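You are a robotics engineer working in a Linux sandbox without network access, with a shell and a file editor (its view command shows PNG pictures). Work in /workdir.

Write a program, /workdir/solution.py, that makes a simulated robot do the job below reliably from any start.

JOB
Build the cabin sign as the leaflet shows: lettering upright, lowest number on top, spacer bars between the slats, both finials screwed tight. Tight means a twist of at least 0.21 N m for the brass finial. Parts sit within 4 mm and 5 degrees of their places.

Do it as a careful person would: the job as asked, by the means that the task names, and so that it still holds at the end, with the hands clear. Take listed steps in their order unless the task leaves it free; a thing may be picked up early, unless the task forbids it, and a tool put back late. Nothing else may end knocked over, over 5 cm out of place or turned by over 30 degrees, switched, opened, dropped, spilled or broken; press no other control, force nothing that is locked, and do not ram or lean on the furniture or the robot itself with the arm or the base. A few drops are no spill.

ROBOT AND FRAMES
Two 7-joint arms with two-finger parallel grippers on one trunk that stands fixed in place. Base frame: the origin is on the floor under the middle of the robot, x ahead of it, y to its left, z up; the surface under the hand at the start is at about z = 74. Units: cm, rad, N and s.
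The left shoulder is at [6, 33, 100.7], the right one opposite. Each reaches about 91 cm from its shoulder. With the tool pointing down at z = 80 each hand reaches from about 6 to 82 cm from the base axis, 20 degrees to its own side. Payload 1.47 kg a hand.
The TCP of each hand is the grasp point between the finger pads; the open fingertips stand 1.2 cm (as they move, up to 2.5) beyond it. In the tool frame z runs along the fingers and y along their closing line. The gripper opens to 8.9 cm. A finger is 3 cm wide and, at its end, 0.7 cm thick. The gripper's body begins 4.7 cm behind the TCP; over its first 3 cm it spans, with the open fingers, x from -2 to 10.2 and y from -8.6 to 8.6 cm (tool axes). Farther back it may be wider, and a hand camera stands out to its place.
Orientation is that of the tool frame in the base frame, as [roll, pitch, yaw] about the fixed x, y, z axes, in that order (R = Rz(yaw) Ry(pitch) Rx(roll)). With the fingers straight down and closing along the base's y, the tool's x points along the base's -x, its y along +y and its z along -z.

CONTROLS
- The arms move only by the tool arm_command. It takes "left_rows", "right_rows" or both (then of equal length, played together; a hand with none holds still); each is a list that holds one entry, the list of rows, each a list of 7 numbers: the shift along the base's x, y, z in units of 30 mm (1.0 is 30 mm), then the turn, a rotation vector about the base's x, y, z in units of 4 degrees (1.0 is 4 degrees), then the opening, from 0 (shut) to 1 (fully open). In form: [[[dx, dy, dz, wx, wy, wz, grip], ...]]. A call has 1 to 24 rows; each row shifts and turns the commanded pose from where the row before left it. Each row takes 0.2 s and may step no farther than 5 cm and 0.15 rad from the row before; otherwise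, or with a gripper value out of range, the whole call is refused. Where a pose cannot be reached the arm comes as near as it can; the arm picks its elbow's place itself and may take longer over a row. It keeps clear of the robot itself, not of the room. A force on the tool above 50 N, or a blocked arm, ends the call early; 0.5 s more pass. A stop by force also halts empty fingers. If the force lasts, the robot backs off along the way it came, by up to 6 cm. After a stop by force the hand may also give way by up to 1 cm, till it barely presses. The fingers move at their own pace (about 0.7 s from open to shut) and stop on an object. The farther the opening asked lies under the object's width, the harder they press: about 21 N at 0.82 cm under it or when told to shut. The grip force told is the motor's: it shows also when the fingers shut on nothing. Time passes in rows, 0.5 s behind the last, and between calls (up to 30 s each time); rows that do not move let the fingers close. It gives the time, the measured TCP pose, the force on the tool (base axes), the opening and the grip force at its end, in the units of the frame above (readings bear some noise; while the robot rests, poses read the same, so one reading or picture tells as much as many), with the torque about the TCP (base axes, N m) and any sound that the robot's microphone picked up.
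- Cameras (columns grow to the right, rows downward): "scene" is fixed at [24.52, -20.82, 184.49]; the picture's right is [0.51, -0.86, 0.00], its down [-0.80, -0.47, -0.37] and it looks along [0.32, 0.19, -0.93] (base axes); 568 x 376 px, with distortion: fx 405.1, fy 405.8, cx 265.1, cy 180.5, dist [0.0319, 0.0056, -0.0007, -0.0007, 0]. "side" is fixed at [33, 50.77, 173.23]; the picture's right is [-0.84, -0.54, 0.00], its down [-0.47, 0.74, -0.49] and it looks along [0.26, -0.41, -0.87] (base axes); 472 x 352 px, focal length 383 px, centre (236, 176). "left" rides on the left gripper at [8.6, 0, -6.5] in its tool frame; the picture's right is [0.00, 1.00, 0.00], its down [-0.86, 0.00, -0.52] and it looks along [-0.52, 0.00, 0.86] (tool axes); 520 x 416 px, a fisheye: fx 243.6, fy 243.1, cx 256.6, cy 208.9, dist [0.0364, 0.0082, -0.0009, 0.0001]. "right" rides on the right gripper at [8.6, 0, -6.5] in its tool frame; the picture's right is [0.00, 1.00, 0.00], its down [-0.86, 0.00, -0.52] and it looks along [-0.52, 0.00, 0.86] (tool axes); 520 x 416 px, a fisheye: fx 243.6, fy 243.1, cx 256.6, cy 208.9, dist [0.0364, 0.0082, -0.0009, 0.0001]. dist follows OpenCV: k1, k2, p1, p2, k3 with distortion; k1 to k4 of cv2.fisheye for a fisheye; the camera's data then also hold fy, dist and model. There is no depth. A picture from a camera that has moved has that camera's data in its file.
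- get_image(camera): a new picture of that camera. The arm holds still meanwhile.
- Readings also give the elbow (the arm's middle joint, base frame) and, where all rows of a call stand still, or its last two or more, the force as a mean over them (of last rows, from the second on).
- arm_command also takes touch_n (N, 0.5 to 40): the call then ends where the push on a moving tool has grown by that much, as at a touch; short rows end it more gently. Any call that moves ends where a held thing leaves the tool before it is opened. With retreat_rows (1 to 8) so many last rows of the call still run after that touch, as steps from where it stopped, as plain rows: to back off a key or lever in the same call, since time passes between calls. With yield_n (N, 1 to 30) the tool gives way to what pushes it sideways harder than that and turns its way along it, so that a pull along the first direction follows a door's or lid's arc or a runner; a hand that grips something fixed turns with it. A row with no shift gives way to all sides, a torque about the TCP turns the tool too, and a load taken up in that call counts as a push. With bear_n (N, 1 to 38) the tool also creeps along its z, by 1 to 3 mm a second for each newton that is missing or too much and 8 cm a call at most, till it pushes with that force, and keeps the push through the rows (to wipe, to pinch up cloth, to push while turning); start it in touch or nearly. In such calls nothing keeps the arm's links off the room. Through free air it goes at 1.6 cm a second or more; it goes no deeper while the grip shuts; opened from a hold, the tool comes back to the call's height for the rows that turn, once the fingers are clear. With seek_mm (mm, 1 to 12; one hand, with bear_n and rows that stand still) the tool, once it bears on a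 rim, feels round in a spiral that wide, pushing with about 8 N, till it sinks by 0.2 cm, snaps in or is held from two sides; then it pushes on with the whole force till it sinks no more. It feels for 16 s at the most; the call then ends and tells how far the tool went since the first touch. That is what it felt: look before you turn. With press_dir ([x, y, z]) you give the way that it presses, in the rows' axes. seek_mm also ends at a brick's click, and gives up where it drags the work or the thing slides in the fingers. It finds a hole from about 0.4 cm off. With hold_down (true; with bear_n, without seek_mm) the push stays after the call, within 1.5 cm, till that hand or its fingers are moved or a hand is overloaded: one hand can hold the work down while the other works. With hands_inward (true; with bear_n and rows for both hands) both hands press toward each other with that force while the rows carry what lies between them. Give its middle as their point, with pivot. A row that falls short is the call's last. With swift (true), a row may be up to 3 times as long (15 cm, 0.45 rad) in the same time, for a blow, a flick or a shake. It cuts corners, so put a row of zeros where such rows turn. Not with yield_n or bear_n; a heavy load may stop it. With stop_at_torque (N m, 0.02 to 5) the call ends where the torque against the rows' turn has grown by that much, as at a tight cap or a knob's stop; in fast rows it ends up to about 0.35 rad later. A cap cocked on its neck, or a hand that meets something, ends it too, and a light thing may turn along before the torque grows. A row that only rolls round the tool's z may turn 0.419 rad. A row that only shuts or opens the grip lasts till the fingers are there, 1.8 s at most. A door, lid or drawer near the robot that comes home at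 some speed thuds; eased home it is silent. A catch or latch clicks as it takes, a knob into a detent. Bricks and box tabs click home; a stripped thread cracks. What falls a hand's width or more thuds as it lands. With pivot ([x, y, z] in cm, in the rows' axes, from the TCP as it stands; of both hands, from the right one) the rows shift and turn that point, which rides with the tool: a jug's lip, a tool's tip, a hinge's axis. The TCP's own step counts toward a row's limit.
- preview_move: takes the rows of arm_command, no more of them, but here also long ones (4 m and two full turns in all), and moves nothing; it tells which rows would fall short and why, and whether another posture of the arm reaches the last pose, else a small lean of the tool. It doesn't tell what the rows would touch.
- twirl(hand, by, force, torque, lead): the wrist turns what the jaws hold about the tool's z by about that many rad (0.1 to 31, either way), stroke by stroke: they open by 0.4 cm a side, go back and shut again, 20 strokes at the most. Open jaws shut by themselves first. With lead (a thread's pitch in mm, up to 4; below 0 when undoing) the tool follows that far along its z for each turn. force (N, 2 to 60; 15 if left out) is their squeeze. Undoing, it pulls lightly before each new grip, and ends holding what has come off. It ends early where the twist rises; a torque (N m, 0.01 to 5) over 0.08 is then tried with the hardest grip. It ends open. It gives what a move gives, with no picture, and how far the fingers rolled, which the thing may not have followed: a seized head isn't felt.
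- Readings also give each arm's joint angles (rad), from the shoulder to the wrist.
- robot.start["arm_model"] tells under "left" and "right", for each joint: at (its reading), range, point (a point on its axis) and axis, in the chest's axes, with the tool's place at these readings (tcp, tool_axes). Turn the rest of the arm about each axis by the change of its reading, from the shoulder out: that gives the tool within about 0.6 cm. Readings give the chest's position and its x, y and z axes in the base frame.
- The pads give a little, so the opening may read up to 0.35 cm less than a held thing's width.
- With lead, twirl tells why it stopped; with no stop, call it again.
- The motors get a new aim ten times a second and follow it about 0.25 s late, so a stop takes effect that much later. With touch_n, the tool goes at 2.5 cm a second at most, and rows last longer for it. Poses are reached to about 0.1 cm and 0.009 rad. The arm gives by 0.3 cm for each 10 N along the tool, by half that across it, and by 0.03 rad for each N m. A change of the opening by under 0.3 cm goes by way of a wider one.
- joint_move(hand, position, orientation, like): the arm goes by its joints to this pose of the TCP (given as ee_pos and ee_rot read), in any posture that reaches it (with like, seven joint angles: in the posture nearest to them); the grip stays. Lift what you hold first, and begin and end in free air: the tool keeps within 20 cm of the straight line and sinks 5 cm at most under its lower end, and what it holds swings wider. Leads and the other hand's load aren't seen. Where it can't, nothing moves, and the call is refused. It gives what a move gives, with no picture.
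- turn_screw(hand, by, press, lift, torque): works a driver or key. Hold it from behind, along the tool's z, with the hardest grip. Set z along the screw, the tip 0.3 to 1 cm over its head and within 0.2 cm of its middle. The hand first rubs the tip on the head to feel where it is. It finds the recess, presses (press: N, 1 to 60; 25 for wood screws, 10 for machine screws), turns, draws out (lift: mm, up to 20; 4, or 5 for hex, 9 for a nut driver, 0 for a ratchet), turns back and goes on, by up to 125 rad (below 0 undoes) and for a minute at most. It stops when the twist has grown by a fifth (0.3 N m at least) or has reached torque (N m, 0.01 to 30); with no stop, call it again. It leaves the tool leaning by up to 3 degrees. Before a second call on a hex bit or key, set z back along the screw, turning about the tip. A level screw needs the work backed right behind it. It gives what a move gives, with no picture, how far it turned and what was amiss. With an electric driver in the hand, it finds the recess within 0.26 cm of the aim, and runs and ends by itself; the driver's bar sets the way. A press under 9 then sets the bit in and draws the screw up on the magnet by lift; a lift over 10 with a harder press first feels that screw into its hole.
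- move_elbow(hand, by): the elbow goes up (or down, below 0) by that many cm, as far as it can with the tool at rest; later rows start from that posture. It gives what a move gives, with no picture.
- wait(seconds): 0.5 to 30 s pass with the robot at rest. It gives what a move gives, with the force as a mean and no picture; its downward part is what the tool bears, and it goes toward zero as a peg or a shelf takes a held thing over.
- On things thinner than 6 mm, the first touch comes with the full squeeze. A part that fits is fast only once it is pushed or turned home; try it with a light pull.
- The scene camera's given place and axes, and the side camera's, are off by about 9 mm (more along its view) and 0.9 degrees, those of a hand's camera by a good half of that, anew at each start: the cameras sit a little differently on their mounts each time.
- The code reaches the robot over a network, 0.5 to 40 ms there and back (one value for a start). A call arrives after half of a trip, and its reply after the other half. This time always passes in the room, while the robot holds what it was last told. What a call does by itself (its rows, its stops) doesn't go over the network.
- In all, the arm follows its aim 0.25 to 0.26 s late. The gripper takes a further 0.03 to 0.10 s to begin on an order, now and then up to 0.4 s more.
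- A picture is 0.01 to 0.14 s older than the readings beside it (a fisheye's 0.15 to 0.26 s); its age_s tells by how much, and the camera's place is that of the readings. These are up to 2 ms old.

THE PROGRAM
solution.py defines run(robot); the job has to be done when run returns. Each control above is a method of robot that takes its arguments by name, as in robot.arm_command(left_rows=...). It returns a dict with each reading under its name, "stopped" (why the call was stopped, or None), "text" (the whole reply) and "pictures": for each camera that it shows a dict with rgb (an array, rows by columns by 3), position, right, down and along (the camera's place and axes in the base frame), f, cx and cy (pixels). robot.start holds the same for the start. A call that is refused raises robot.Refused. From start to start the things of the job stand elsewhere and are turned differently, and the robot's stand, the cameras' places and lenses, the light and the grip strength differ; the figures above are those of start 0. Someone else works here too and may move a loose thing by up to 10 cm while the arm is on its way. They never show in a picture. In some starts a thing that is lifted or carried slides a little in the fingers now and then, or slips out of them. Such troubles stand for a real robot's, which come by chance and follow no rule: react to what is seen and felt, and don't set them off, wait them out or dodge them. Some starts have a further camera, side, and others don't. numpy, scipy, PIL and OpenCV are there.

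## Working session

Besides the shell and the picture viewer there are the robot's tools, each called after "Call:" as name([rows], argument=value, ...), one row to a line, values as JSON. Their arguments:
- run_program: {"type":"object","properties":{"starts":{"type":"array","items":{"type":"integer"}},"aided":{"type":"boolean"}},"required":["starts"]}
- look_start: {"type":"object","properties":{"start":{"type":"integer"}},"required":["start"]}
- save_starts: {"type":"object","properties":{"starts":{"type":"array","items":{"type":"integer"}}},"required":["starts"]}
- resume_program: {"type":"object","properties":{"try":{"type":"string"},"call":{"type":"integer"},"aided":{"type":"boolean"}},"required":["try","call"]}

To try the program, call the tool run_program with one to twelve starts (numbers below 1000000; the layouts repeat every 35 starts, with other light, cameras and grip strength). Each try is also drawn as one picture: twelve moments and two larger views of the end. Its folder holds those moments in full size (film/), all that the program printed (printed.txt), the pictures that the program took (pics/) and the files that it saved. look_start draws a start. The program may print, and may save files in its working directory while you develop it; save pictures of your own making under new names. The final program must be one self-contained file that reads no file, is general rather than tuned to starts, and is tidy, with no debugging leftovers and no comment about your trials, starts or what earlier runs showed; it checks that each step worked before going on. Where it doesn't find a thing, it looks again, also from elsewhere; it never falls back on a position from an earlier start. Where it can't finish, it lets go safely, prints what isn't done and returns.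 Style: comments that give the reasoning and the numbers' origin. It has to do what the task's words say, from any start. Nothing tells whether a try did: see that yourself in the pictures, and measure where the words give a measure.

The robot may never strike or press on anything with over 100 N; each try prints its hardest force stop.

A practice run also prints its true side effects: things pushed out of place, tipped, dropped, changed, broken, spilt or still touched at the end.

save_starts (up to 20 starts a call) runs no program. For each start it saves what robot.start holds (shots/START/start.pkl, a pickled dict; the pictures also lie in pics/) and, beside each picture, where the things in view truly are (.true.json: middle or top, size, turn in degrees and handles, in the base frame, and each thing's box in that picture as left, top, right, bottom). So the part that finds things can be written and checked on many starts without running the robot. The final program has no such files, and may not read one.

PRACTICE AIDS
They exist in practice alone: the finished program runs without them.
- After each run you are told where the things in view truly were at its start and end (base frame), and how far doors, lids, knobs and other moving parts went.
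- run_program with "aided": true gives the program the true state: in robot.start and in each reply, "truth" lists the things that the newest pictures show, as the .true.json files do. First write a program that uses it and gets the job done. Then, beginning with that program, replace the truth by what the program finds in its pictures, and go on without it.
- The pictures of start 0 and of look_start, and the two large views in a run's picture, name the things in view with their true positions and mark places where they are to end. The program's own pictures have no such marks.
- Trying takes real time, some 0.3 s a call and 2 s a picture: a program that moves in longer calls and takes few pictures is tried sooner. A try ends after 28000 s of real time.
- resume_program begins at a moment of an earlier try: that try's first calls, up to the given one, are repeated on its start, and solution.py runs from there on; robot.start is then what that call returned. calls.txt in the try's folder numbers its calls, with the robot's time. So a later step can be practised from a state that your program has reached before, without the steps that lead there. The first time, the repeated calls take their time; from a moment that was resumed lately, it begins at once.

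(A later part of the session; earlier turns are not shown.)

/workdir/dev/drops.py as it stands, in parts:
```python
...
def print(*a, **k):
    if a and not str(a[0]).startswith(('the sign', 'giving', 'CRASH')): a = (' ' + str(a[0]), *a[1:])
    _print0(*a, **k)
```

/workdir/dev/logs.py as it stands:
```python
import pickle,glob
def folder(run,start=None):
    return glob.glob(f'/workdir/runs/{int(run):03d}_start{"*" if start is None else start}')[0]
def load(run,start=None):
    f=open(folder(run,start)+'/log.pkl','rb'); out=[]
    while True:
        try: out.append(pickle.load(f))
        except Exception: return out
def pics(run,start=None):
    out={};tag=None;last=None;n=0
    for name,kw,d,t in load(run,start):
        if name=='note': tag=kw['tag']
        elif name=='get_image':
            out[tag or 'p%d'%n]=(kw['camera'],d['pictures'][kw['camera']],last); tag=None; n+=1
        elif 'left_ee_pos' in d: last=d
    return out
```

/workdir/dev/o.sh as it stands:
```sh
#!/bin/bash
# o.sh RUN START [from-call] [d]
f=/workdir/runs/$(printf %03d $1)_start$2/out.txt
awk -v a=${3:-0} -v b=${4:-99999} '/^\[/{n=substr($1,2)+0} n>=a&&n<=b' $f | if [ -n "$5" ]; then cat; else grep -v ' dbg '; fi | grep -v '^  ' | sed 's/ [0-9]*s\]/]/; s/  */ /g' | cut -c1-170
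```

```bash
cd /workdir && cat src/l_site.py; cat src/m_sign.py
```

```text
# --------------------------------------------------------------------------------------
# Drawing the plinth within reach.
# --------------------------------------------------------------------------------------
# The plinth is wider than the fingers open, so it is pinched between a mortise and the outside.
# It follows like a trailer whose axle is this far behind the mortise.
TRAIL = 23.0
TOW_LIMIT = 22.0  # N; the plinth slides at 5 to 8
CLEARING_COST = 2.0  # handlings that it takes to get a loose part out of the plinth's way


def pinches(end):
    """Holds of the plinth by one end, as (tool pose, width). A finger is wider than the
    mortise, so the hand leans, and the finger's lowest corner is at the mortise's mouth."""
    mouth, leans = end * SPAN * X + PLINTH[2] / 2 * Z, (-50, -40, -30, 30, 40, 50)
    for out, side, lean in itertools.product((end * X, Y, -Y), (1, -1), leans):
        width = np.abs(out) @ PLINTH / 2 - out @ mouth - MORTISE / 2
        turn = axes(-Z, side * np.cross(Z, out))
        # Off the middle by so much, the corner gets deepest before its two edges meet the rim.
        aside = np.sign(lean) * np.cos(2 * lean * DEG) * MORTISE / 2 * turn[:, 0]
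        corner = pose(mouth + out * (MORTISE + width) / 2 - aside, turn @ rot(lean * DEG * Y))
        yield corner @ pose((np.sign(lean) * FINGER_HALF_WIDTH, 0, -TIP)), width


class Site(Hands):
    def upright_reach(self):
        """How far from its shoulder a hand gets, pointing down, above the finished sign."""
        radii, top = np.arange(40, 90, 0.5), TABLE_Z + 28
        foot = self.left.chain.shoulder * [1, 1, 0]
        near = np.array([pointing_down(foot + (radius, 0, top)) for radius in radii])
        return radii[self.strokes(self.left, near, pose(3 * Z) @ near)[1]].max()

    def awkwardness(self, ends, margin):
        """For N pairs of mortises: about how many extra handlings a sign on them takes."""
        shares = 0.5 + np.array([-SPAN, SPAN, -8, 8, -3, 3])[:, None] / (2 * SPAN)
        points = ends[:, :1] + shares * (ends[:, 1:] - ends[:, :1])
        beyond = np.array([norm((points - arm.chain.shoulder)[..., :2]) for arm in self.arms])
        beyond += margin - self.upright_reach
        studs, off_centre, centre = beyond[..., :2], beyond[..., 2:].min(2), beyond[..., 4:].min(2)
        # A finial needs an upright hand; it lies on the left, and else goes by way of the table.
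        # A bar is held near its middle, or less well off centre, or goes from hand to hand.
        never = np.maximum(np.c_[studs.min(0), off_centre.min(0)], 0).sum(1)
        return ((studs[0] > 0).sum(1) + (centre > 0).sum(0) + 2 * (off_centre > 0).sum(0)
                + 10 * (never > 0) + never)

    def room_maps(self):
        """Over the table in steps of 1 cm from (0, -100): the distances to its front edge, to
        what has to stay where it is, and to the loose parts."""
        x, y = np.meshgrid(np.arange(130.0), np.arange(-100.0, 100))
        points = np.c_[x.ravel(), y.ravel(), np.full(x.size, TABLE_Z)]
        fixed = [self.room[-1], *(box for kind in COVERED for box in self.named(kind)[0].boxes())]
        loose = [box for part in self.loose for box in part.boxes()]
        gaps = [np.min([Boxes(boxes).distance(points + z * Z) for z in (0.5, 2, 3.5)], 0)
                for boxes in (fixed, loose)]
        return np.dstack([x - self.front + 1.5, *np.reshape(gaps, (2, *x.shape))])

    def next_pull(self, clearing_cost):
        """The first of up to three pulls that make the work easiest (beam search): the pairs
        of mortises along it, the towed one first. None if the plinth is best left alone."""
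        def room(ends):
            along = unit(ends[:, 1] - ends[:, 0])[:, None]
            points = ends.mean(1)[:, None] + rim[:, :1] * along + rim[:, 1:2] * np.cross(Z, along)
            return sample(maps, points[..., :2] + (0, 100)).min(1)

        maps, rim = self.room_maps(), skin((np.eye(4), PLINTH / 2 * [1, 1, 0]), 2.0)
        ends = carry(self.plinth.T, [[SPAN * X, -SPAN * X]])
        needed = np.clip(room(ends) - 0.2, np.minimum(room(ends), (-99, 0.1, 0.1)), 1.5)
        best, plans, spent = (self.awkwardness(ends, 1.0)[0], None), [None], np.zeros(1)
        for _ in range(3):
            origin, end, way = np.reshape(np.mgrid[:len(ends), :2, :24], (3, -1))
            steps = np.array([heading(k * 15 * DEG) for k in range(24)])[way]
            path = [np.stack([ends[origin, end], ends[origin, 1 - end]], 1)]
            blocked, costs = np.zeros((len(origin), 3), bool), []
            for length in range(1, 21):
                towed, other = path[-1].transpose(1, 0, 2)
                back = unit(TRAIL * unit(other - towed) - steps)
                path.append(np.stack([towed + steps, towed + steps + 2 * SPAN * back], 1))
                blocked |= room(path[-1]) < needed
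                costs.append(spent[origin] + 0.8 + length / 20 + blocked @ (99, 99, clearing_cost)
                             + 99 * (length < 3))
            path, costs = np.array(path), np.array(costs)
            totals = costs.ravel() + self.awkwardness(path[1:].reshape(-1, 2, 3), 2.5)
            variety = RANDOM.random(len(totals)) * (totals > totals.min()) * 3
            kept = np.argsort(totals + variety)[:60]
            last, which = np.unravel_index(kept, costs.shape)
            plans = [path[:n + 2, k] if plans[origin[k]] is None else plans[origin[k]]
                     for n, k in zip(last, which)]
            ends, spent = path[last + 1, which], costs[last, which]
            best = min(best, (totals.min(), plans[0]), key=operator.itemgetter(0))
            DEBUG.append(("pull", round(totals.min(), 2), round(best[0], 2), *ends[0, :, :2]))
        return best[1]

    def tow(self, end, poses):
        """Takes the plinth by one end, and draws it through these poses."""
        plinth, options, obstacles = self.plinth, [], self.obstacles([self.plinth])
        up = pose(STAND_OFF * Z)
        way = np.array([up @ poses[0], *poses, up @ poses[-1]])
        for arm, (hold, width) in itertools.product(self.arms, pinches(end)):
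            postures, good = self.strokes(arm, way @ hold, way @ hold)
            postures = postures[:, 0]
            if good.all() and np.abs(np.diff(postures, axis=0)).max() < 0.6:
                room = arm.clearance(postures, obstacles, width + 1.2).min()
                cost = 1 / arm.chain.room(postures).min() + 3 / room + 1 / postures[:, 3].min()
                options += [(cost, arm, hold, width, postures)] * int(room > 1.2)
        if not options:
            raise NoWay("no hand can tow the plinth")
        _, arm, hold, width, postures = min(options, key=operator.itemgetter(0))
        self.handled = plinth
        self.travel(arm, way[0] @ hold, postures[0], postures)
        if not track(plinth, [self.look(arm)], self.things) or strayed(poses[0], plinth.T):
            raise Trouble("the plinth is not where it was")
        arm.fingers(width + 1.2)
        arm.correct(shifted(plinth.T @ hold, 1.5 * Z))
        arm.line(shifted(plinth.T @ hold, -2 * Z), pace=0.15, touch_n=TOUCH)
        print("   hooked", arm.side, hold[:3, 2], arm.tool[:3, 3] - (plinth.T @ hold)[:3, 3], arm.force)
        if arm.tool[2, 3] < (plinth.T @ hold)[2, 3] - 0.7:
            arm.line(shifted(arm.aim, 0.2 * Z))  # the fingers grow by that much as they shut
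            arm.fingers(0)
            print("   pinched", arm.gap, width, arm.force)
            tools = poses @ hold
            if abs(arm.gap - width) < 0.6:
                arm.rows([(B[:3, 3] - A[:3, 3], rotvec(B[:3, :3] @ A[:3, :3].T))
                          for A, B in zip(tools, tools[1:])], touch_n=TOW_LIMIT)
            print("   towed", arm.tool[:3, 3] - tools[-1, :3, 3], arm.gap, arm.force)
            plinth.local = poses[norm(tools[:, :2, 3] - arm.tool[:2, 3]).argmin()]
            arm.fingers(width + 1.0)
            arm.aim = arm.tool.copy()
        arm.glide(shifted(arm.aim, STAND_OFF * Z), pace=1.0)

    def prepare_site(self):
        """Draws the plinth as near as the work needs, with loose parts taken out of its way."""
        clearing_cost = CLEARING_COST
        for _ in range(8):
            path = self.next_pull(clearing_cost)
            if path is None:
                return
            sense = np.sign((path[0, 0] - path[0, 1]) @ self.plinth.T[:3, 0])
            poses = np.array([pose((a + b) / 2, axes(Z, sense * (a - b))) for a, b in path])
            swept = [(T, PLINTH / 2) for T in poses]
            in_way = [part for part in self.loose if Boxes(swept[1:]).distance(part.skin()).min()
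                      < min(Boxes(swept[:1]).distance(part.skin()).min() - 0.3, 0.5)]
            if in_way:
                try:
                    self.put_aside(in_way[0], [(T, half + 2) for T, half in swept])
                except NoWay:
                    if in_way[0].holder or clearing_cost > CLEARING_COST:
                        raise
                    clearing_cost = 99
                continue
            print(f"drawing the plinth {norm(path[-1, 0] - path[0, 0]):.0f} cm nearer")
            self.tow(sense, poses)
            self.seek(self.plinth)
            print("   towed from", *path[0, :, :2], "aim", *path[-1, :, :2], "got", *carry(self.plinth.T, [sense * SPAN * X, -sense * SPAN * X])[:, :2])


# --------------------------------------------------------------------------------------
# Building the sign.
# --------------------------------------------------------------------------------------
# The leaflet's order. The highest number goes in first, so that the lowest ends on top.
BOTTOM_UP = sorted(SLATS, key=SLATS.get, reverse=True)
STACK = [kind for slat in BOTTOM_UP for kind in ("spacer", slat)][1:]
ORDER = ["post", "post", *STACK, "rail", "finial", "finial"]
# The joints take a part from 0.1 to 0.15 cm off, and the pictures may be off by a little more.
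# So after two misses the aim is varied in steps of that size, along and across the pads.
DITHERS = 0.16 * np.array([(0, 0), (0, 0), (-1, 0), (1, 0), (0, 1), (0, -1), (0, 0), (-1, 1),
                           (1, -1), (-1, -1), (1, 1), (-2, 0), (2, 0), (0, 0)])
PITCH = 1.0  # mm: the studs are M6
TIGHT = 0.24  # N m: the 0.21 asked for, and the noise of the reading
TWIST = 0.33  # N m: what the finials are tightened to; the pads slip on the ball at 0.3 to 0.4


class Builder(Site):
    def mortises(self):
        return [Joint([self.plinth], (end * SPAN, 0, PLINTH[2] / 2),
                      pose(POST_HEIGHT / 2 * Z, axes(Z, -end * X)), TENON_LENGTH)
                for end in (-1, 1)]

    def joints(self, kind):
        """The places in the sign that the next part of this kind may take."""
        posts, top = self.named("post", built=True), POST_HEIGHT / 2
        if kind == "post":
            joints = self.mortises()
        elif kind == "finial":
            sunk = STUD_LENGTH - RAIL[2]
            seats = [pose((BALL_HEIGHT - sunk) * Z, rot(k * 30 * DEG * Z)) for k in range(12)]
            tips = [pose(carry(mortise.T, (top + STUD_LENGTH) * Z)) for mortise in self.mortises()]
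            joints = [Joint([Thing("stud", tip, level=True)], np.zeros(3), seat, sunk, screwed=True)
                      for tip in tips for seat in seats]
        else:
            half = SHAPES[kind].half[2]
            if kind == "rail":
                mouth, entry = (top + STUD_LENGTH) * Z, STUD_LENGTH
            else:
                stack = sum(2 * part.shape.half[2] for part in self.things
                            if part.built and part.kind in (*SLATS, "spacer"))
                mouth, entry = ((POST_WIDTH - GROOVE_DEPTH) / 2, 0, top), POST_HEIGHT - stack
            # Slats are lettered on both faces, and the other bars have no right way up.
            rolls = {"spacer": (0, 90, 180, 270), "rail": (0, 180)}.get(kind, [0])
            seats = [pose((half - entry) * Z, rot(yaw * Z) @ rot(roll * DEG * X))
                     for yaw in (0, np.pi) for roll in rolls]
            joints = [Joint(posts, mouth, seat, entry) for seat in seats]
        return [joint for joint in joints
                if all(apart(joint.T, part.T)[0] > 1 for part in self.named(kind, built=True))]

    def watch(self, thing, joint, postures):
        """Gives the other hand's camera a view of the joint, out of the working arm's way. It
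        looks along the closing line: a part can only slide across that, and the working
        hand's own camera is poor at telling that direction. It also faces a post's groove,
        to make sure of that, and keeps off directions that were no help, as in a glare."""
        arm, bar = thing.holder, len(joint.mates) > 1
        postures = list(np.linspace(*postures, 4))
        if joint.screwed:
            postures += [np.r_[postures[0][:6], roll] for roll in np.arange(-3, 3, 0.4)]

        def wish(out):
            return (5 * np.abs(out[:, 2] - (0.7 if bar else 0.5))
                    - (5 if joint.screwed else 2.5) * np.minimum(np.abs(out @ arm.tool[:3, 1]), 0.8)
                    - 4 * (thing.kind == "post") * np.minimum(out @ thing.T[:3, 0], 0.5)
                    + 3 * sum(out @ tried > 0.93 for tried in thing.watched_from))

        spots = np.vstack([joint.mouths + rise * Z for rise in (-1, 0.5, 2)])
        try:
            self.aim_camera(arm.other, spots, 26 if bar else 21, wish,
                            [box for q in postures for box in arm.boxes(q)])
            thing.watched_from.append(unit((arm.other.tool @ MOUNT)[:3, 3] - spots.mean(0)))
        except NoWay:
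            self.park(arm.other)

    def see_mates(self, joint, views):
        for mate in self.named("rail") if joint.screwed else joint.mates:
            if mate.kind == "post":  # start from its mortise, so that errors don't add up
                mate.local = min((mortise.T for mortise in self.mortises()),
                                 key=functools.partial(apart, mate.T))
            if not track(mate, views, self.things):
                raise Trouble(f"the {mate} is not where it was")
            if joint.screwed:  # a stud is too small to be tracked on its own
                spot_stud(*joint.mates, mate, views)
                fit(joint.mates, views, self.things, (4, 2.5))

    def measure(self, thing, joint):
        """Measures a part in the hand and its mates in the same pictures."""
        views, depth = [self.look(arm) for arm in self.arms], foot_depth(thing)
        self.check_hold(thing, views)
        self.see_mates(joint, views)
        fit([thing, *joint.mates], views, self.things, (3, 2, 1.5), nudge=True)
        if joint.screwed:
            straighten(thing, depth)
        print("   off", *joint.misses(thing), "turn", rotvec((inv(joint.T) @ thing.T)[:3, :3]) / DEG, "hold", thing.local[:3, 3], "mouths", *joint.mouths[:, :2])

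    def fit_in(self, thing, joint, postures):
        """Takes a part in the hand to its joint, feels it in, and leaves it seated."""
        arm, planned = thing.holder, joint.tool(thing, 0)

        def line_up(height, aside=0):
            if strayed(planned, joint.tool(thing, 0)):
                raise Trouble(f"the {thing} has shifted in the fingers")
            arm.correct(shifted(joint.tool(thing, height), aside))

        self.travel(arm, joint.tool(thing, joint.hover), postures[1], postures)
        self.watch(thing, joint, postures)
        self.measure(thing, joint)
        if strayed(planned, joint.tool(thing, 0)):
            return
        planned = joint.tool(thing, 0)
        line_up(joint.hover)
        for attempt, (along, across) in enumerate(DITHERS):
            line_up(joint.entry + (2.4 if joint.screwed else 0.6))  # lower, a foot hides the stud
            if attempt % 5 == 3:
                self.watch(thing, joint, postures)
            self.measure(thing, joint)
            aside = along * np.cross(Z, arm.aim[:3, 1]) + across * arm.aim[:3, 1]
            line_up(joint.entry + 0.3, aside)
            print("   at 0.3", *joint.misses(thing))
            weight = arm.weigh() if joint.screwed else None
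            arm.line(shifted(arm.aim, -1.0 * Z), pace=0.1, touch_n=TOUCH)
            print("   entered", *joint.misses(thing), arm.force)
            if joint.screwed:
                height = joint.misses(thing)[0, 2]
                if height > -0.22:  # it sinks by 0.45 cm where it meets the stud's middle
                    straighten(thing, foot_depth(thing) + height)
                elif self.start_thread(thing, weight):
                    return self.tighten(arm, thing)
            else:
                self.measure(thing, joint)  # a bar that is caught by one end tips in the fingers
                if joint.misses(thing)[:, 2].max() < -0.35:
                    return self.seat(thing, joint)
            print(f"the {thing} did not go in; trying again")
            self.ease_out(thing, joint)
        raise Trouble(f"the {thing} does not go into its place")

    @staticmethod
    def ease_out(thing, joint):
        arm, rise = thing.holder, 0.5 - joint.misses(thing)[:, 2].min()
        arm.line(shifted(arm.aim, max(rise, 0.3) * Z), pace=0.3, touch_n=SNAG)

    def seat(self, thing, joint):
        """Lowers a part that has entered until it is borne, lets go, and sees how it sits."""
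        arm = thing.holder
        for _ in range(5):
            if (thing.T[2, 3] < joint.T[2, 3] + 0.8
                    or not arm.line(joint.tool(thing, 0.4), pace=0.5, touch_n=TOUCH)):
                arm.line(joint.tool(thing, -0.25), pace=0.15, touch_n=TOUCH)
            arm.feel_hold()
            print("   seat", arm.force, thing.T[:3, 3] - joint.T[:3, 3])
            if thing.T[2, 3] < joint.T[2, 3] + 0.3:
                break
            self.measure(thing, joint)  # it rubs on the way, or has slid in the fingers
            goal = joint.tool(thing, thing.T[2, 3] - joint.T[2, 3] + 0.2)
            if not strayed(arm.tool, goal):
                arm.correct(goal)
        else:
            raise Trouble(f"the {thing} sticks on its way down")
        self.let_go(thing, joint.hover)
        self.confirm(thing, joint)
        if thing.kind == "rail":  # plumb is reckoned from the plinth, which may have crept
            print("   plinth was", self.plinth.T[:3, 3], self.plinth.T[:2, 0] * 100)
            self.seek(self.plinth)
            print("   plinth is", self.plinth.T[:3, 3], self.plinth.T[:2, 0] * 100)

    def confirm(self, thing, joint, views=()):
        """Looks whether a part that has been let go sits in its place, the right way round."""
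        thing.local, thing.level, thing.built = joint.T, False, True
        views = views or [self.look(arm) for arm in self.arms]
        if not joint.screwed:
            self.see_mates(joint, views)
        there = track(thing, views, self.things)
        if there and not orient(thing, views, self.things) and thing.kind == "post":
            views += self.circle(thing.corners, CLOSE, 1, facing=joint.T[:3, 0])
            there = orient(thing, views, self.things)
        thing.built = thing.sure = there and joint.seats(thing)
        print("   built", thing.built, thing.T[:3, 3] - joint.T[:3, 3], rotvec((inv(joint.T) @ thing.T)[:3, :3]) / DEG)
        if not thing.built:
            raise Trouble(f"the {thing} is not seen to sit in its place")
        thing.local, thing.level = joint.T, True

    @staticmethod
    def start_thread(finial, weight):
        """Turns a finial that sits on its stud as far as the wrist goes, with a light push.
        The thread has taken if a short lift then raises the post too, which weighs over 1 N.
        Until then the fingers must not open."""
        def roll_to(ahead, **options):
            foot = carry(finial.T, -BALL_HEIGHT * Z) - arm.tool[:3, 3]
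            angle = arm.chain.turn_ahead(arm.q) - ahead
            return arm.roll(angle, 0.3, pivot=foot.tolist(), **options)

        def holds_fast():
            arm.line(shifted(arm.aim, 0.4 * Z), pace=0.1)
            taken = arm.weigh() > weight + 0.8
            print("   pull", weight, arm.force)
            arm.line(shifted(arm.aim, -0.3 * Z), pace=0.1)
            return taken

        arm = finial.holder
        start = arm.chain.turn_ahead(arm.q)
        arm.line(arm.aim, rest=2, bear_n=4)
        cocked = roll_to(0.3, bear_n=4, stop_at_torque=0.15)
        if not cocked and holds_fast():
            return True
        print("   no thread", cocked)
        roll_to(start, bear_n=1.5)
        return holds_fast()

    def tighten(self, arm, finial):
        """Runs a started finial down until it is tight, with its post held plumb: the mortise
        lets the post's top lean by 0.7 cm, and the finial would clamp it like that."""
        joint = min(self.joints("finial"), key=lambda joint: apart(joint.T, finial.T))
        height, down = joint.T[2, 3] + 1.0, axes(-Z, arm.tool[:3, 0])
        # The finial is taken anew by its middle, so that the wrist turns about the stud.
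        finial.pass_to(None)
        arm.fingers(2 * BALL_RADIUS + 1.6)
        arm.correct(pose((*finial.T[:2, 3], height), down))
        arm.fingers(0)
        arm.line(pose((*joint.T[:2, 3], height), down), pace=0.1, touch_n=2 * TOUCH)
        print("   plumb", finial.T[:3, 3] - joint.T[:3, 3], arm.tool[:3, 3] - joint.T[:3, 3], arm.force)
        for _ in range(6):  # a call gives two and a half turns, and the thread takes about six
            reply = arm.call("twirl", hand=arm.side, by=31, torque=TWIST, lead=PITCH)
            print("   twirl", reply["stopped"], reply.get("fingers rolled"), reply.get("heard"), arm.tool[:3, 3] - joint.T[:3, 3])
            if reply["stopped"]:
                break
        arm.aim, arm.grip = arm.tool.copy(), arm.gap / FULL_GAP
        arm.fingers(2 * BALL_RADIUS + 1.6)
        self.draw_off(arm, 4.0)
        # A weak grip slips before the twist asked for, and the reply then tells at how much.
        reason = str(reply["stopped"])
        slipped = re.search(r"at about ([\d.]+) N m", reason)
        twist = float(slipped[1]) if slipped else TWIST * ("torque asked" in reason)
        if twist < TIGHT:
            raise Trouble("the finial is not tight yet")
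        print(f"the finial is tightened to {twist} N m")
        self.confirm(finial, joint)

    def retighten(self, finial, joint):
        """Goes back to a finial that was left on its stud without being tight."""
        holds = holds_of("finial")
        for arm in self.arms:
            for _, k, _, postures in self.endings(arm, finial, holds.T, holds.width, [joint]):
                above = shifted(joint.T @ holds.T[k], joint.hover * Z)
                self.travel(arm, above, postures[1], postures)
                return self.tighten(arm, finial)
        raise Trouble("no hand can get at the finial on its stud")

    def lying_on(self, thing):
        """The loose parts that would be lifted along with a thing."""
        above = np.vstack([thing.skin(step=0.6) + rise * Z for rise in (1, 2.5, 4, 6)])
        return [part for part in self.loose if part.T[2, 3] > thing.T[2, 3]
                and Boxes(part.boxes()).distance(above).min() < -0.4]

    def mount(self, kind):
        """Fits one part of this kind, or else makes room for that."""
        parts = sorted(self.named(kind, built=False), key=lambda part:
                       (not part.holder, len(self.lying_on(part)), norm(part.T[:2, 3])))
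        for part, joint in itertools.product(parts, self.joints(kind)):
            if joint.screwed and not part.holder and apart(part.T, joint.T)[0] < 1.5:
                return self.retighten(part, joint)
        site = Boxes([self.sign_box(POST_WIDTH)])
        in_way = [arm.held for arm in self.arms if arm.held] or self.lying_on(parts[0]) or [
            part for part in self.loose if site.distance(part.skin()).min() < 0]
        if in_way and in_way[0].kind != kind:
            return self.put_aside(in_way[0])
        if not self.named("post", built=True):  # only an empty plinth can be towed
            if not in_way:
                self.prepare_site()
            elif in_way[0].holder and self.next_pull(CLEARING_COST) is not None:
                return self.put_aside(in_way[0])
        joints = self.joints(kind)
        if parts[0].setbacks % 3 == 2:  # it probably sits askew in the fingers, so take it anew
            return self.put_aside(parts[0], bound_for=joints)
        for part in in_way[:1] or parts:
            try:
                return self.bring(part, joints, self.fit_in)
            except NoWay as reason:
                print(reason)
                if part.holder:
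                    return self.put_aside(part, bound_for=joints)
        # It lies too awkwardly or is hemmed in: move it, or failing that a neighbour.
        reach = Boxes(parts[0].boxes())
        near = [part for part in self.loose if reach.distance(part.skin()).min() < 5]
        for part in sorted(near, key=lambda part: reach.distance(part.skin()).mean()):
            with contextlib.suppress(NoWay):
                return self.put_aside(part, bound_for=joints * (part.kind == kind))
            if part.holder:
                raise Trouble(f"the {part} cannot be set down")
        self.handled, parts[0].sure = parts[0], False
        parts[0].missed += 1
        self.drag(parts[0])

    def recover(self):
        """Gets both hands clear and finds out anew where the thing last handled is."""
        for arm in self.arms:
            arm.call("wait", seconds=1.0)  # what has fallen comes to rest
            arm.aim = arm.tool.copy()
            if arm.held and arm.gap < 0.5:
                arm.held.sure = False
                arm.held.pass_to(None)
            if arm.held:
                arm.held.setbacks += 1
                self.lift(arm, 0.5)
            elif arm.clearance(arm.q, self.obstacles(), arm.gap)[0] < 1.5:
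                self.draw_off(arm, STAND_OFF)
        thing = self.handled if self.handled in self.loose else self.plinth
        views = self.seek(thing)
        # It may have dropped into its place, or have been there all along.
        if thing.kind == self.to_do()[0] != "finial":
            found, level = thing.T, thing.level
            for joint in self.joints(thing.kind):
                shift, turn = apart(found, joint.T)
                if shift < 1 and turn < 0.5:
                    with contextlib.suppress(Trouble):
                        return self.confirm(thing, joint, views)
            thing.local, thing.level = found, level

    def to_do(self):
        """The kinds of the parts that are still to be fitted, in their order."""
        kinds = list(ORDER)
        for part in self.things:
            if part.built:
                kinds.remove(part.kind)
        return kinds

    def build(self):
        setbacks, upset = collections.Counter(), False
        while self.to_do():
            setbacks[len(self.to_do())] += 1
            if max(setbacks.values()) > 24:
                raise Trouble("the same step has been tried again and again")
            try:
                if self.unseen:
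                    self.survey()
                elif upset:
                    self.recover()
                else:
                    CHECKPOINT(self, self.to_do()[0])
                    self.mount(self.to_do()[0])
                upset = False
            except (Trouble, ValueError) as trouble:  # useless pictures can make a fit singular
                print(trouble)
                setbacks[len(self.to_do())] += 6 * isinstance(trouble, Lost)
                upset = True

    def clear_away(self):
        """Leaves both hands empty and clear of the work."""
        for arm in self.arms:
            with contextlib.suppress(Trouble):
                if arm.held:
                    self.put_aside(arm.held)
        for arm in self.arms:
            with contextlib.suppress(Trouble):
                if arm.held:  # with no way to a free spot, it is lowered onto what is below
                    drop = arm.held.skin()[:, 2].min() - TABLE_Z
                    arm.line(shifted(arm.aim, -drop * Z), pace=0.5, touch_n=TOUCH)
                    self.let_go(arm.held, STAND_OFF)
        self.park_both()


def run(robot):
    builder = Builder(robot)
    RESTORE(builder)
    try:
        builder.build()
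        print("the sign is built")
    except Trouble as trouble:
        missing = ", ".join(str(Thing(kind, None)) for kind in builder.to_do())
        print(f"giving up, since {trouble}; not fitted: {missing}")
    builder.clear_away()
```

```bash
cd /workdir && dev/o.sh 40 1084 0 | grep -v 'off \|at 0.3\|entered\|seat \|built' | head -70; cat dev/off.py; cat dev/hooks.py
```

```text
[49] == checkpoint post
[75] the post did not go in; trying again
[91] == checkpoint post
[123] == checkpoint blue
[158] == checkpoint spacer
[193] == checkpoint red
[227] == checkpoint spacer
[236] no hand can take the spacer to its place
[245] no hand can take the spacer to its place
[245] there is no room to draw the spacer out
[256] review spacer [77.06 29.87 75.51] False lost
[256] == checkpoint spacer
[268] the spacer is not where it was
[279] review spacer [77.05 30.94 75.72] False lost
[279] == checkpoint spacer
[288] no hand can take the spacer to its place
[301] the spacer is not where it was
[312] review spacer [76.34 47.36 74.06] False lost
[312] == checkpoint spacer
[322] no hand can take the spacer to its place
[331] no hand can take the spacer to its place
[331] there is no room to draw the spacer out
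[342] review spacer [77.4 29.65 75.65] False lost
[378] review spacer [77.41 29.69 75.65] False lost
[378] == checkpoint spacer
[391] the spacer is not where it was
[402] review spacer [77.92 29.82 74.21] False lost
[435] review spacer [77.86 29.96 75.3 ] False lost
[435] == checkpoint spacer
[445] no hand can take the spacer to its place
[445] no hand can take the spacer to its place
[445] there is no room to draw the spacer out
[456] review spacer [77.66 30.15 75.69] False lost
[456] == checkpoint spacer
[466] no hand can take the spacer to its place
[475] no hand can take the spacer to its place
[475] there is no room to draw the spacer out
[487] review spacer [77.81 30.26 75.31] False lost
[487] == checkpoint spacer
[497] no hand can take the spacer to its place
[497] no hand can take the spacer to its place
[497] there is no room to draw the spacer out
[508] review spacer [77.76 29.87 75.31] False lost
[541] review spacer [77.86 29.9 75.29] False lost
[541] == checkpoint spacer
[554] the spacer is not where it was
[565] review spacer [77.75 30.17 75.58] False lost
[598] review spacer [77.75 30.12 75.53] False lost
[598] == checkpoint spacer
[611] the spacer is not where it was
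[611] Traceback (most recent call last):
RuntimeError: dev cap

[611] CRASH RuntimeError('dev cap')
[611] end; cpu 407 s, wall 2137 s
# offline helpers: rebuild Views from a log
import sys,glob,time,pickle; sys.path.insert(0,'/workdir/dev')
for f in sorted(glob.glob('/workdir/src/*.py')): exec(compile(open(f).read(),f,'exec'))
from logs import *; from mont import *
from PIL import Image
np.set_printoptions(precision=2,suppress=True,linewidth=200)
DEBUG=[]
import os
if os.path.exists('/workdir/tmp/a.png'): os.remove('/workdir/tmp/a.png')
KIND={'sign plinth':'plinth','top rail':'rail','spacer bar':'spacer','brass finial':'finial','slat board':'slat board','spacer board':'spacer board','grooved post':'post'}
def kind_of(t): return KIND.get(t['name'],t['name'].split()[0] if 'name slat' in t['name'] else None)
def replay(run,s=None,only=None):
    L=load(run,s)
    class R: start=L[0][2]
    cell=Cell(R); views=[]; truth={}; n=0
    for name,kw,d,t in L:
        if name=='note' or 'refused' in d: continue
        for th in d.get('truth',[]): truth[(th['name'],tuple(th['centre']))]=th
        if name=='get_image':
            if kw['camera'] in('left','right'):
                if only is None or n in only: views.append(View(getattr(cell,kw['camera']),d['pictures'][kw['camera']]))
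                n+=1
        else:
            for a in cell.arms: a.read(d)
    return cell,views,[t for t in truth.values() if kind_of(t)]
def centre(th):
    return carry(th.T,[0,0,{'finial':2.1-BALL_HEIGHT,'slat board':1.1,'spacer board':.4}.get(th.kind,0)])
def overlay(v,things,sc=2,classes=False):
    im=v.image.clip(0,255).astype(np.uint8)
    if classes:
        cols=dict(table=(120,120,120),wood=(255,120,0),board=(110,50,20),pine=(255,220,120),cream=(255,255,255),brass=(255,255,0),red=(255,0,0),green=(0,255,0),blue=(60,60,255),black=(160,0,160))
        im=sum(v.chance[k][...,None]*np.array(c) for k,c in cols.items()).astype(np.uint8)
    m=cv2.resize(v.free,v.camera.size)<60; im[m]=im[m]*.7+np.array([0,40,60])
    im=cv2.resize(im,None,fx=sc,fy=sc,interpolation=cv2.INTER_CUBIC)
    for t in things:
        tr=Trace(v,t,[o for o in things if o is not t])
        for u,r in zip(tr.uv,tr.rim): cv2.circle(im,tuple(np.round(((u+.5)*sc-.5)*16).astype(int).tolist()),12,(0,255,0) if r else (0,255,255),-1,cv2.LINE_AA,4)
    return Image.fromarray(im)
def snap(run,s,calls,state_at=None):
    """cell as believed at picture call state_at (default: first of calls), and Views of those picture calls"""
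    L=load(run,s)
    class R: start=L[0][2]
    cell=Builder(R); views=[]; n=0; truth={}
    notes={d[0]:d for name,kw,d,t in L if name=='note' and kw['tag']=='look'}
    calls=[max(k for k in notes if k<=c) for c in calls]
    _,things,fixes,bias=notes[max(k for k in notes if k<=state_at) if state_at else min(calls)]
    for a,f,b in zip(cell.arms,fixes,bias): a.camera.fix,a.camera.offset,a.sightings=(f[0],f[1],list(f[2])) if len(f)==3 else (np.array(f),np.eye(4),[]); a.bias=np.array(b)
    for name,kw,d,t in L[1:]:
        if name=='note':
            if kw['tag']=='state': n=d[1]
            continue
        if 'refused' in d: continue
        n+=1
        if n>max(calls): break
        if name=='get_image':
            if n in calls:
                views.append(View(getattr(cell,kw['camera']),d['pictures'][kw['camera']])); views[-1].n=n; views[-1].truth=d.get('truth')
        else:
            for a in cell.arms: a.read(d)
    for kind,T,h,level,sure,built in things:
        t=Thing(kind,np.array(T)); t.level,t.sure,t.built=level,sure,built
        if h: t.holder=getattr(cell,h); t.holder.held=t
        cell.things.append(t)
    if things: cell.furnish(cell.named('slat board')[0].T,cell.named('spacer board')[0].T); cell.unseen=[]
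    return cell,views

# ---- DEV ONLY: hooks ----
import builtins as _b, traceback as _tb, base64 as _b64, zlib as _zl
np.set_printoptions(precision=2, suppress=True, linewidth=200)
_REC=[None]; _OUT=[None]; _T0=_time.time()
def print(*a, **k):
    n=_REC[0].n if _REC[0] else 0
    _b.print(f'[{n} {_time.time()-_T0:.0f}s]',*a,file=_OUT[0],flush=True)
    if a and isinstance(a[0],str) and not a[0].startswith(' ') and _OUT[0]: _b.print(f'[{n}]',*[str(x)[:150] for x in a])
class _Dbg(list):
    def append(s,x): print('      dbg',*x)
DEBUG=_Dbg()
def CHECKPOINT(c,tag):
    st=dict(things=[(t.kind,t.local.tolist(),t.holder and t.holder.side,t.level,bool(t.sure),t.built) for t in c.things],
            arms=[(a.bias.tolist(),a.aim.tolist(),a.grip,(a.camera.fix.tolist(),a.camera.offset.tolist(),[x.tolist() for x in a.sightings]),{k:v for k,v in _START[0]['pictures'][a.side].items() if k in('f','fy','cx','cy','dist')},a.camera.size,a.tool.tolist()) for a in c.arms],
            start={k:_START[0][k] for k in('arm_model','chest position','chest axes')})
    print('  == checkpoint',tag)
    if _REC[0]: _REC[0].note('ck',(tag,_REC[0].n,st))
_START=[None]
def RESTORE(c):
    if not _STATE: return
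    for a,(b,aim,g,fix,_,_,tool) in zip(c.arms,_STATE['arms']):
        a.bias=np.array(b); a.aim=np.array(aim); a.grip=g; a.camera.fix,a.camera.offset=np.array(fix[:2]); a.sightings=list(np.array(fix[2])); a.tool=np.array(tool)
    for kind,T,h,level,sure,built in _STATE['things']:
        t=Thing(kind,np.array(T)); t.level,t.sure,t.built=level,sure,built
        if h: t.holder=getattr(c,h); t.holder.held=t
        c.things.append(t)
    c.furnish(c.named('slat board')[0].T,c.named('spacer board')[0].T); c.unseen=[]
_run=run
def run(robot):
    _OUT[0]=open('out.txt','w')
    if _STATE:
        robot.start.update(_STATE['start'])
        robot.start['pictures']={s:dict(a[4],rgb=np.zeros((*a[5][::-1],3),np.uint8)) for s,a in zip(('left','right'),_STATE['arms'])}
    _START[0]=robot.start
    r=_REC[0]=Recorder(robot); r.n=_CALL0; r.note('state',(_STATE,_CALL0))
    try: _run(r)
    except Exception as e: print(' '+_tb.format_exc()[-2500:]); print('CRASH',repr(e))
    print('end; cpu %.0f s, wall %.0f s'%(_time.process_time(),_time.time()-_T0))
_look=Lookout.look
def _look2(c,arm):
    v=_look(c,arm)
    if _REC[0]: _REC[0].note('look',(_REC[0].n,[(t.kind,t.local.tolist(),t.holder and t.holder.side,t.level,bool(t.sure),t.built) for t in c.things],[(a.camera.fix,a.camera.offset,np.array(a.sightings[:14])) for a in c.arms],[a.bias.tolist() for a in c.arms]))
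    return v
Lookout.look=_look2
class _Cap(BaseException): pass
_TROUBLES=[0]
_recover=Builder.recover
def _recover2(c):
    _TROUBLES[0]+=1
    if _TROUBLES[0]>9 or _REC[0].n-_CALL0>1100: raise RuntimeError('dev cap')
    return _recover(c)
Builder.recover=_recover2
```

```bash
cd /workdir && export OMP_NUM_THREADS=1 && cat > tmp/bel.py <<'E'
import sys; sys.path.insert(0,'/workdir/dev')
from logs import *
import numpy as np
np.set_printoptions(precision=1,suppress=True,linewidth=200)
L=load(sys.argv[1],sys.argv[2]); kind=sys.argv[3]; last=None
for name,kw,d,t in L:
    if name=='note' and kw['tag']=='look':
        cur=[(np.round(np.array(T)[:3,3]).astype(int).tolist(),h,'L'*int(l)+'S'*int(s)+'B'*int(b)) for k,T,h,l,s,b in d[1] if k==kind]
        if cur!=last and d[0]<int(sys.argv[4]): print(d[0],cur)
        last=cur
E
python tmp/bel.py 40 1084 spacer 300; dev/o.sh 40 1084 0 49 d | grep -i 'spacer' | head -20; grep 'dbg' runs/040_start1084/out.txt | awk '{n=substr($1,2)+0} n>=227 && n<=256' | cut -c1-150 | head -40
```

```text
5 []
38 [([76, 48, 75], None, ''), ([52, 44, 76], None, 'L'), ([77, 30, 75], None, '')]
54 [([76, 48, 75], None, ''), ([52, 44, 76], None, 'LS'), ([77, 30, 75], None, '')]
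174 [([76, 48, 75], None, ''), ([3, 0, 2], 'left', 'S'), ([77, 30, 75], None, '')]
192 [([76, 48, 75], None, ''), ([45, 7, 82], None, 'SB'), ([77, 30, 75], None, '')]
196 [([76, 48, 75], None, ''), ([45, 7, 82], None, 'LSB'), ([77, 30, 75], None, '')]
239 [([76, 48, 75], None, ''), ([45, 7, 82], None, 'LSB'), ([77, 30, 75], None, 'S')]
250 [([76, 48, 75], None, 'S'), ([45, 7, 82], None, 'LSB'), ([77, 30, 75], None, '')]
259 [([76, 47, 75], None, ''), ([45, 7, 82], None, 'LSB'), ([77, 30, 76], None, '')]
268 [([76, 47, 75], None, ''), ([45, 7, 82], None, 'LSB'), ([77, 30, 75], None, 'S')]
273 [([76, 47, 75], None, ''), ([45, 7, 82], None, 'LSB'), ([77, 31, 77], None, 'S')]
282 [([76, 47, 75], None, ''), ([45, 7, 82], None, 'LSB'), ([77, 31, 76], None, '')]
291 [([76, 47, 75], None, ''), ([45, 7, 82], None, 'LSB'), ([77, 30, 74], None, 'S')]
[14] dbg spacer board [-1. 0.43 0.52 0.04 0.04 0.05 0.07 0.13 0.12 0.52 0.32 0.3 0.29 0.31 0.52 0.21 0.3 0.27 0.4 0.27 0.52 0.52 0.34]
[35] dbg spacer board [-1. 0.69 0.55 0.11 0.69 0.39 0.51 0.02 0.14 0.69 0.64 0.69 0.69 0.41 -0.13 0.69 -0.1 ]
[35] dbg spacer board [0.3 0.92 0.71]
[35] dbg spacer [0.3 0.35 0.43 0.43 0.44 0.26 0.28 0.37 0.24 0.22 0.36 0.36 0.31 0.29 0.3 0.36 0.3 0.35 0.2 ]
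[35] dbg spacer [0.3 0.45 0.51 0.4 0.44 0.51 0.51 0.51 0.51 0.51 0.43 0.44 0.17 0.51 0.51 0.51 0.51 0.51 0.43]
[35] dbg spacer [0.3 0.45 0.53 0.37 0.07 0.41 0.43 0.37 0.39 0.47 0.41 0.46 0.43 0.48 0.37 0.41 0.43 0.41 0.45]
[35] dbg spacer [ 0.51 0.51 -0.02 0.46 0.13]
[227 593s]        dbg track post [106.13   0.58   0.61]
[227 593s]        dbg    -> [106.13   0.58   0.61] [0.02 0.  ]
[227 593s]        dbg track post [88.94  0.63  0.74]
[227 593s]        dbg    -> [88.94  0.63  0.74] [0.03 0.  ]
[227 593s]        dbg track red [68.6   0.67  0.5 ]
[227 593s]        dbg    -> [68.6   0.67  0.5 ] [0.08 0.  ]
[227 593s]        dbg text 0.39744307353461766
[236 614s]        dbg spacer [0.35 0.26 0.1  0.32 0.29]
[236 614s]        dbg track spacer [83.91  0.5   0.38]
[236 614s]        dbg    -> [83.91  0.5   0.38] [0.17 0.01]
[245 640s]        dbg spacer [ 0.52  0.24 -0.09  0.14  0.05]
[245 640s]        dbg track spacer [82.49  0.51  0.57]
[245 640s]        dbg    -> [82.49  0.51  0.57] [0.01 0.01]
[256 714s]        dbg track spacer board [204.52   0.55   0.46]
[256 714s]        dbg    -> [204.52   0.55   0.46] [0.02 0.  ]
[256 714s]        dbg track finial [54.32  0.68  0.49]
[256 714s]        dbg    -> [54.32  0.68  0.49] [0.08 0.  ]
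[256 714s]        dbg track finial [51.08  0.65  0.48]
[256 715s]        dbg    -> [51.08  0.65  0.48] [0.09 0.  ]
[256 715s]        dbg track spacer [73.29  0.46  0.41]
[256 715s]        dbg    -> [114.79   0.56   0.36] [0.68 0.68]
[256 715s]        dbg track spacer [119.77   0.61   0.48]
[256 715s]        dbg    -> [119.77   0.61   0.48] [0.48 0.2 ]
[256 715s]        dbg track rail [316.62   0.79   0.82]
[256 715s]        dbg    -> [316.62   0.79   0.82] [0.04 0.  ]
```

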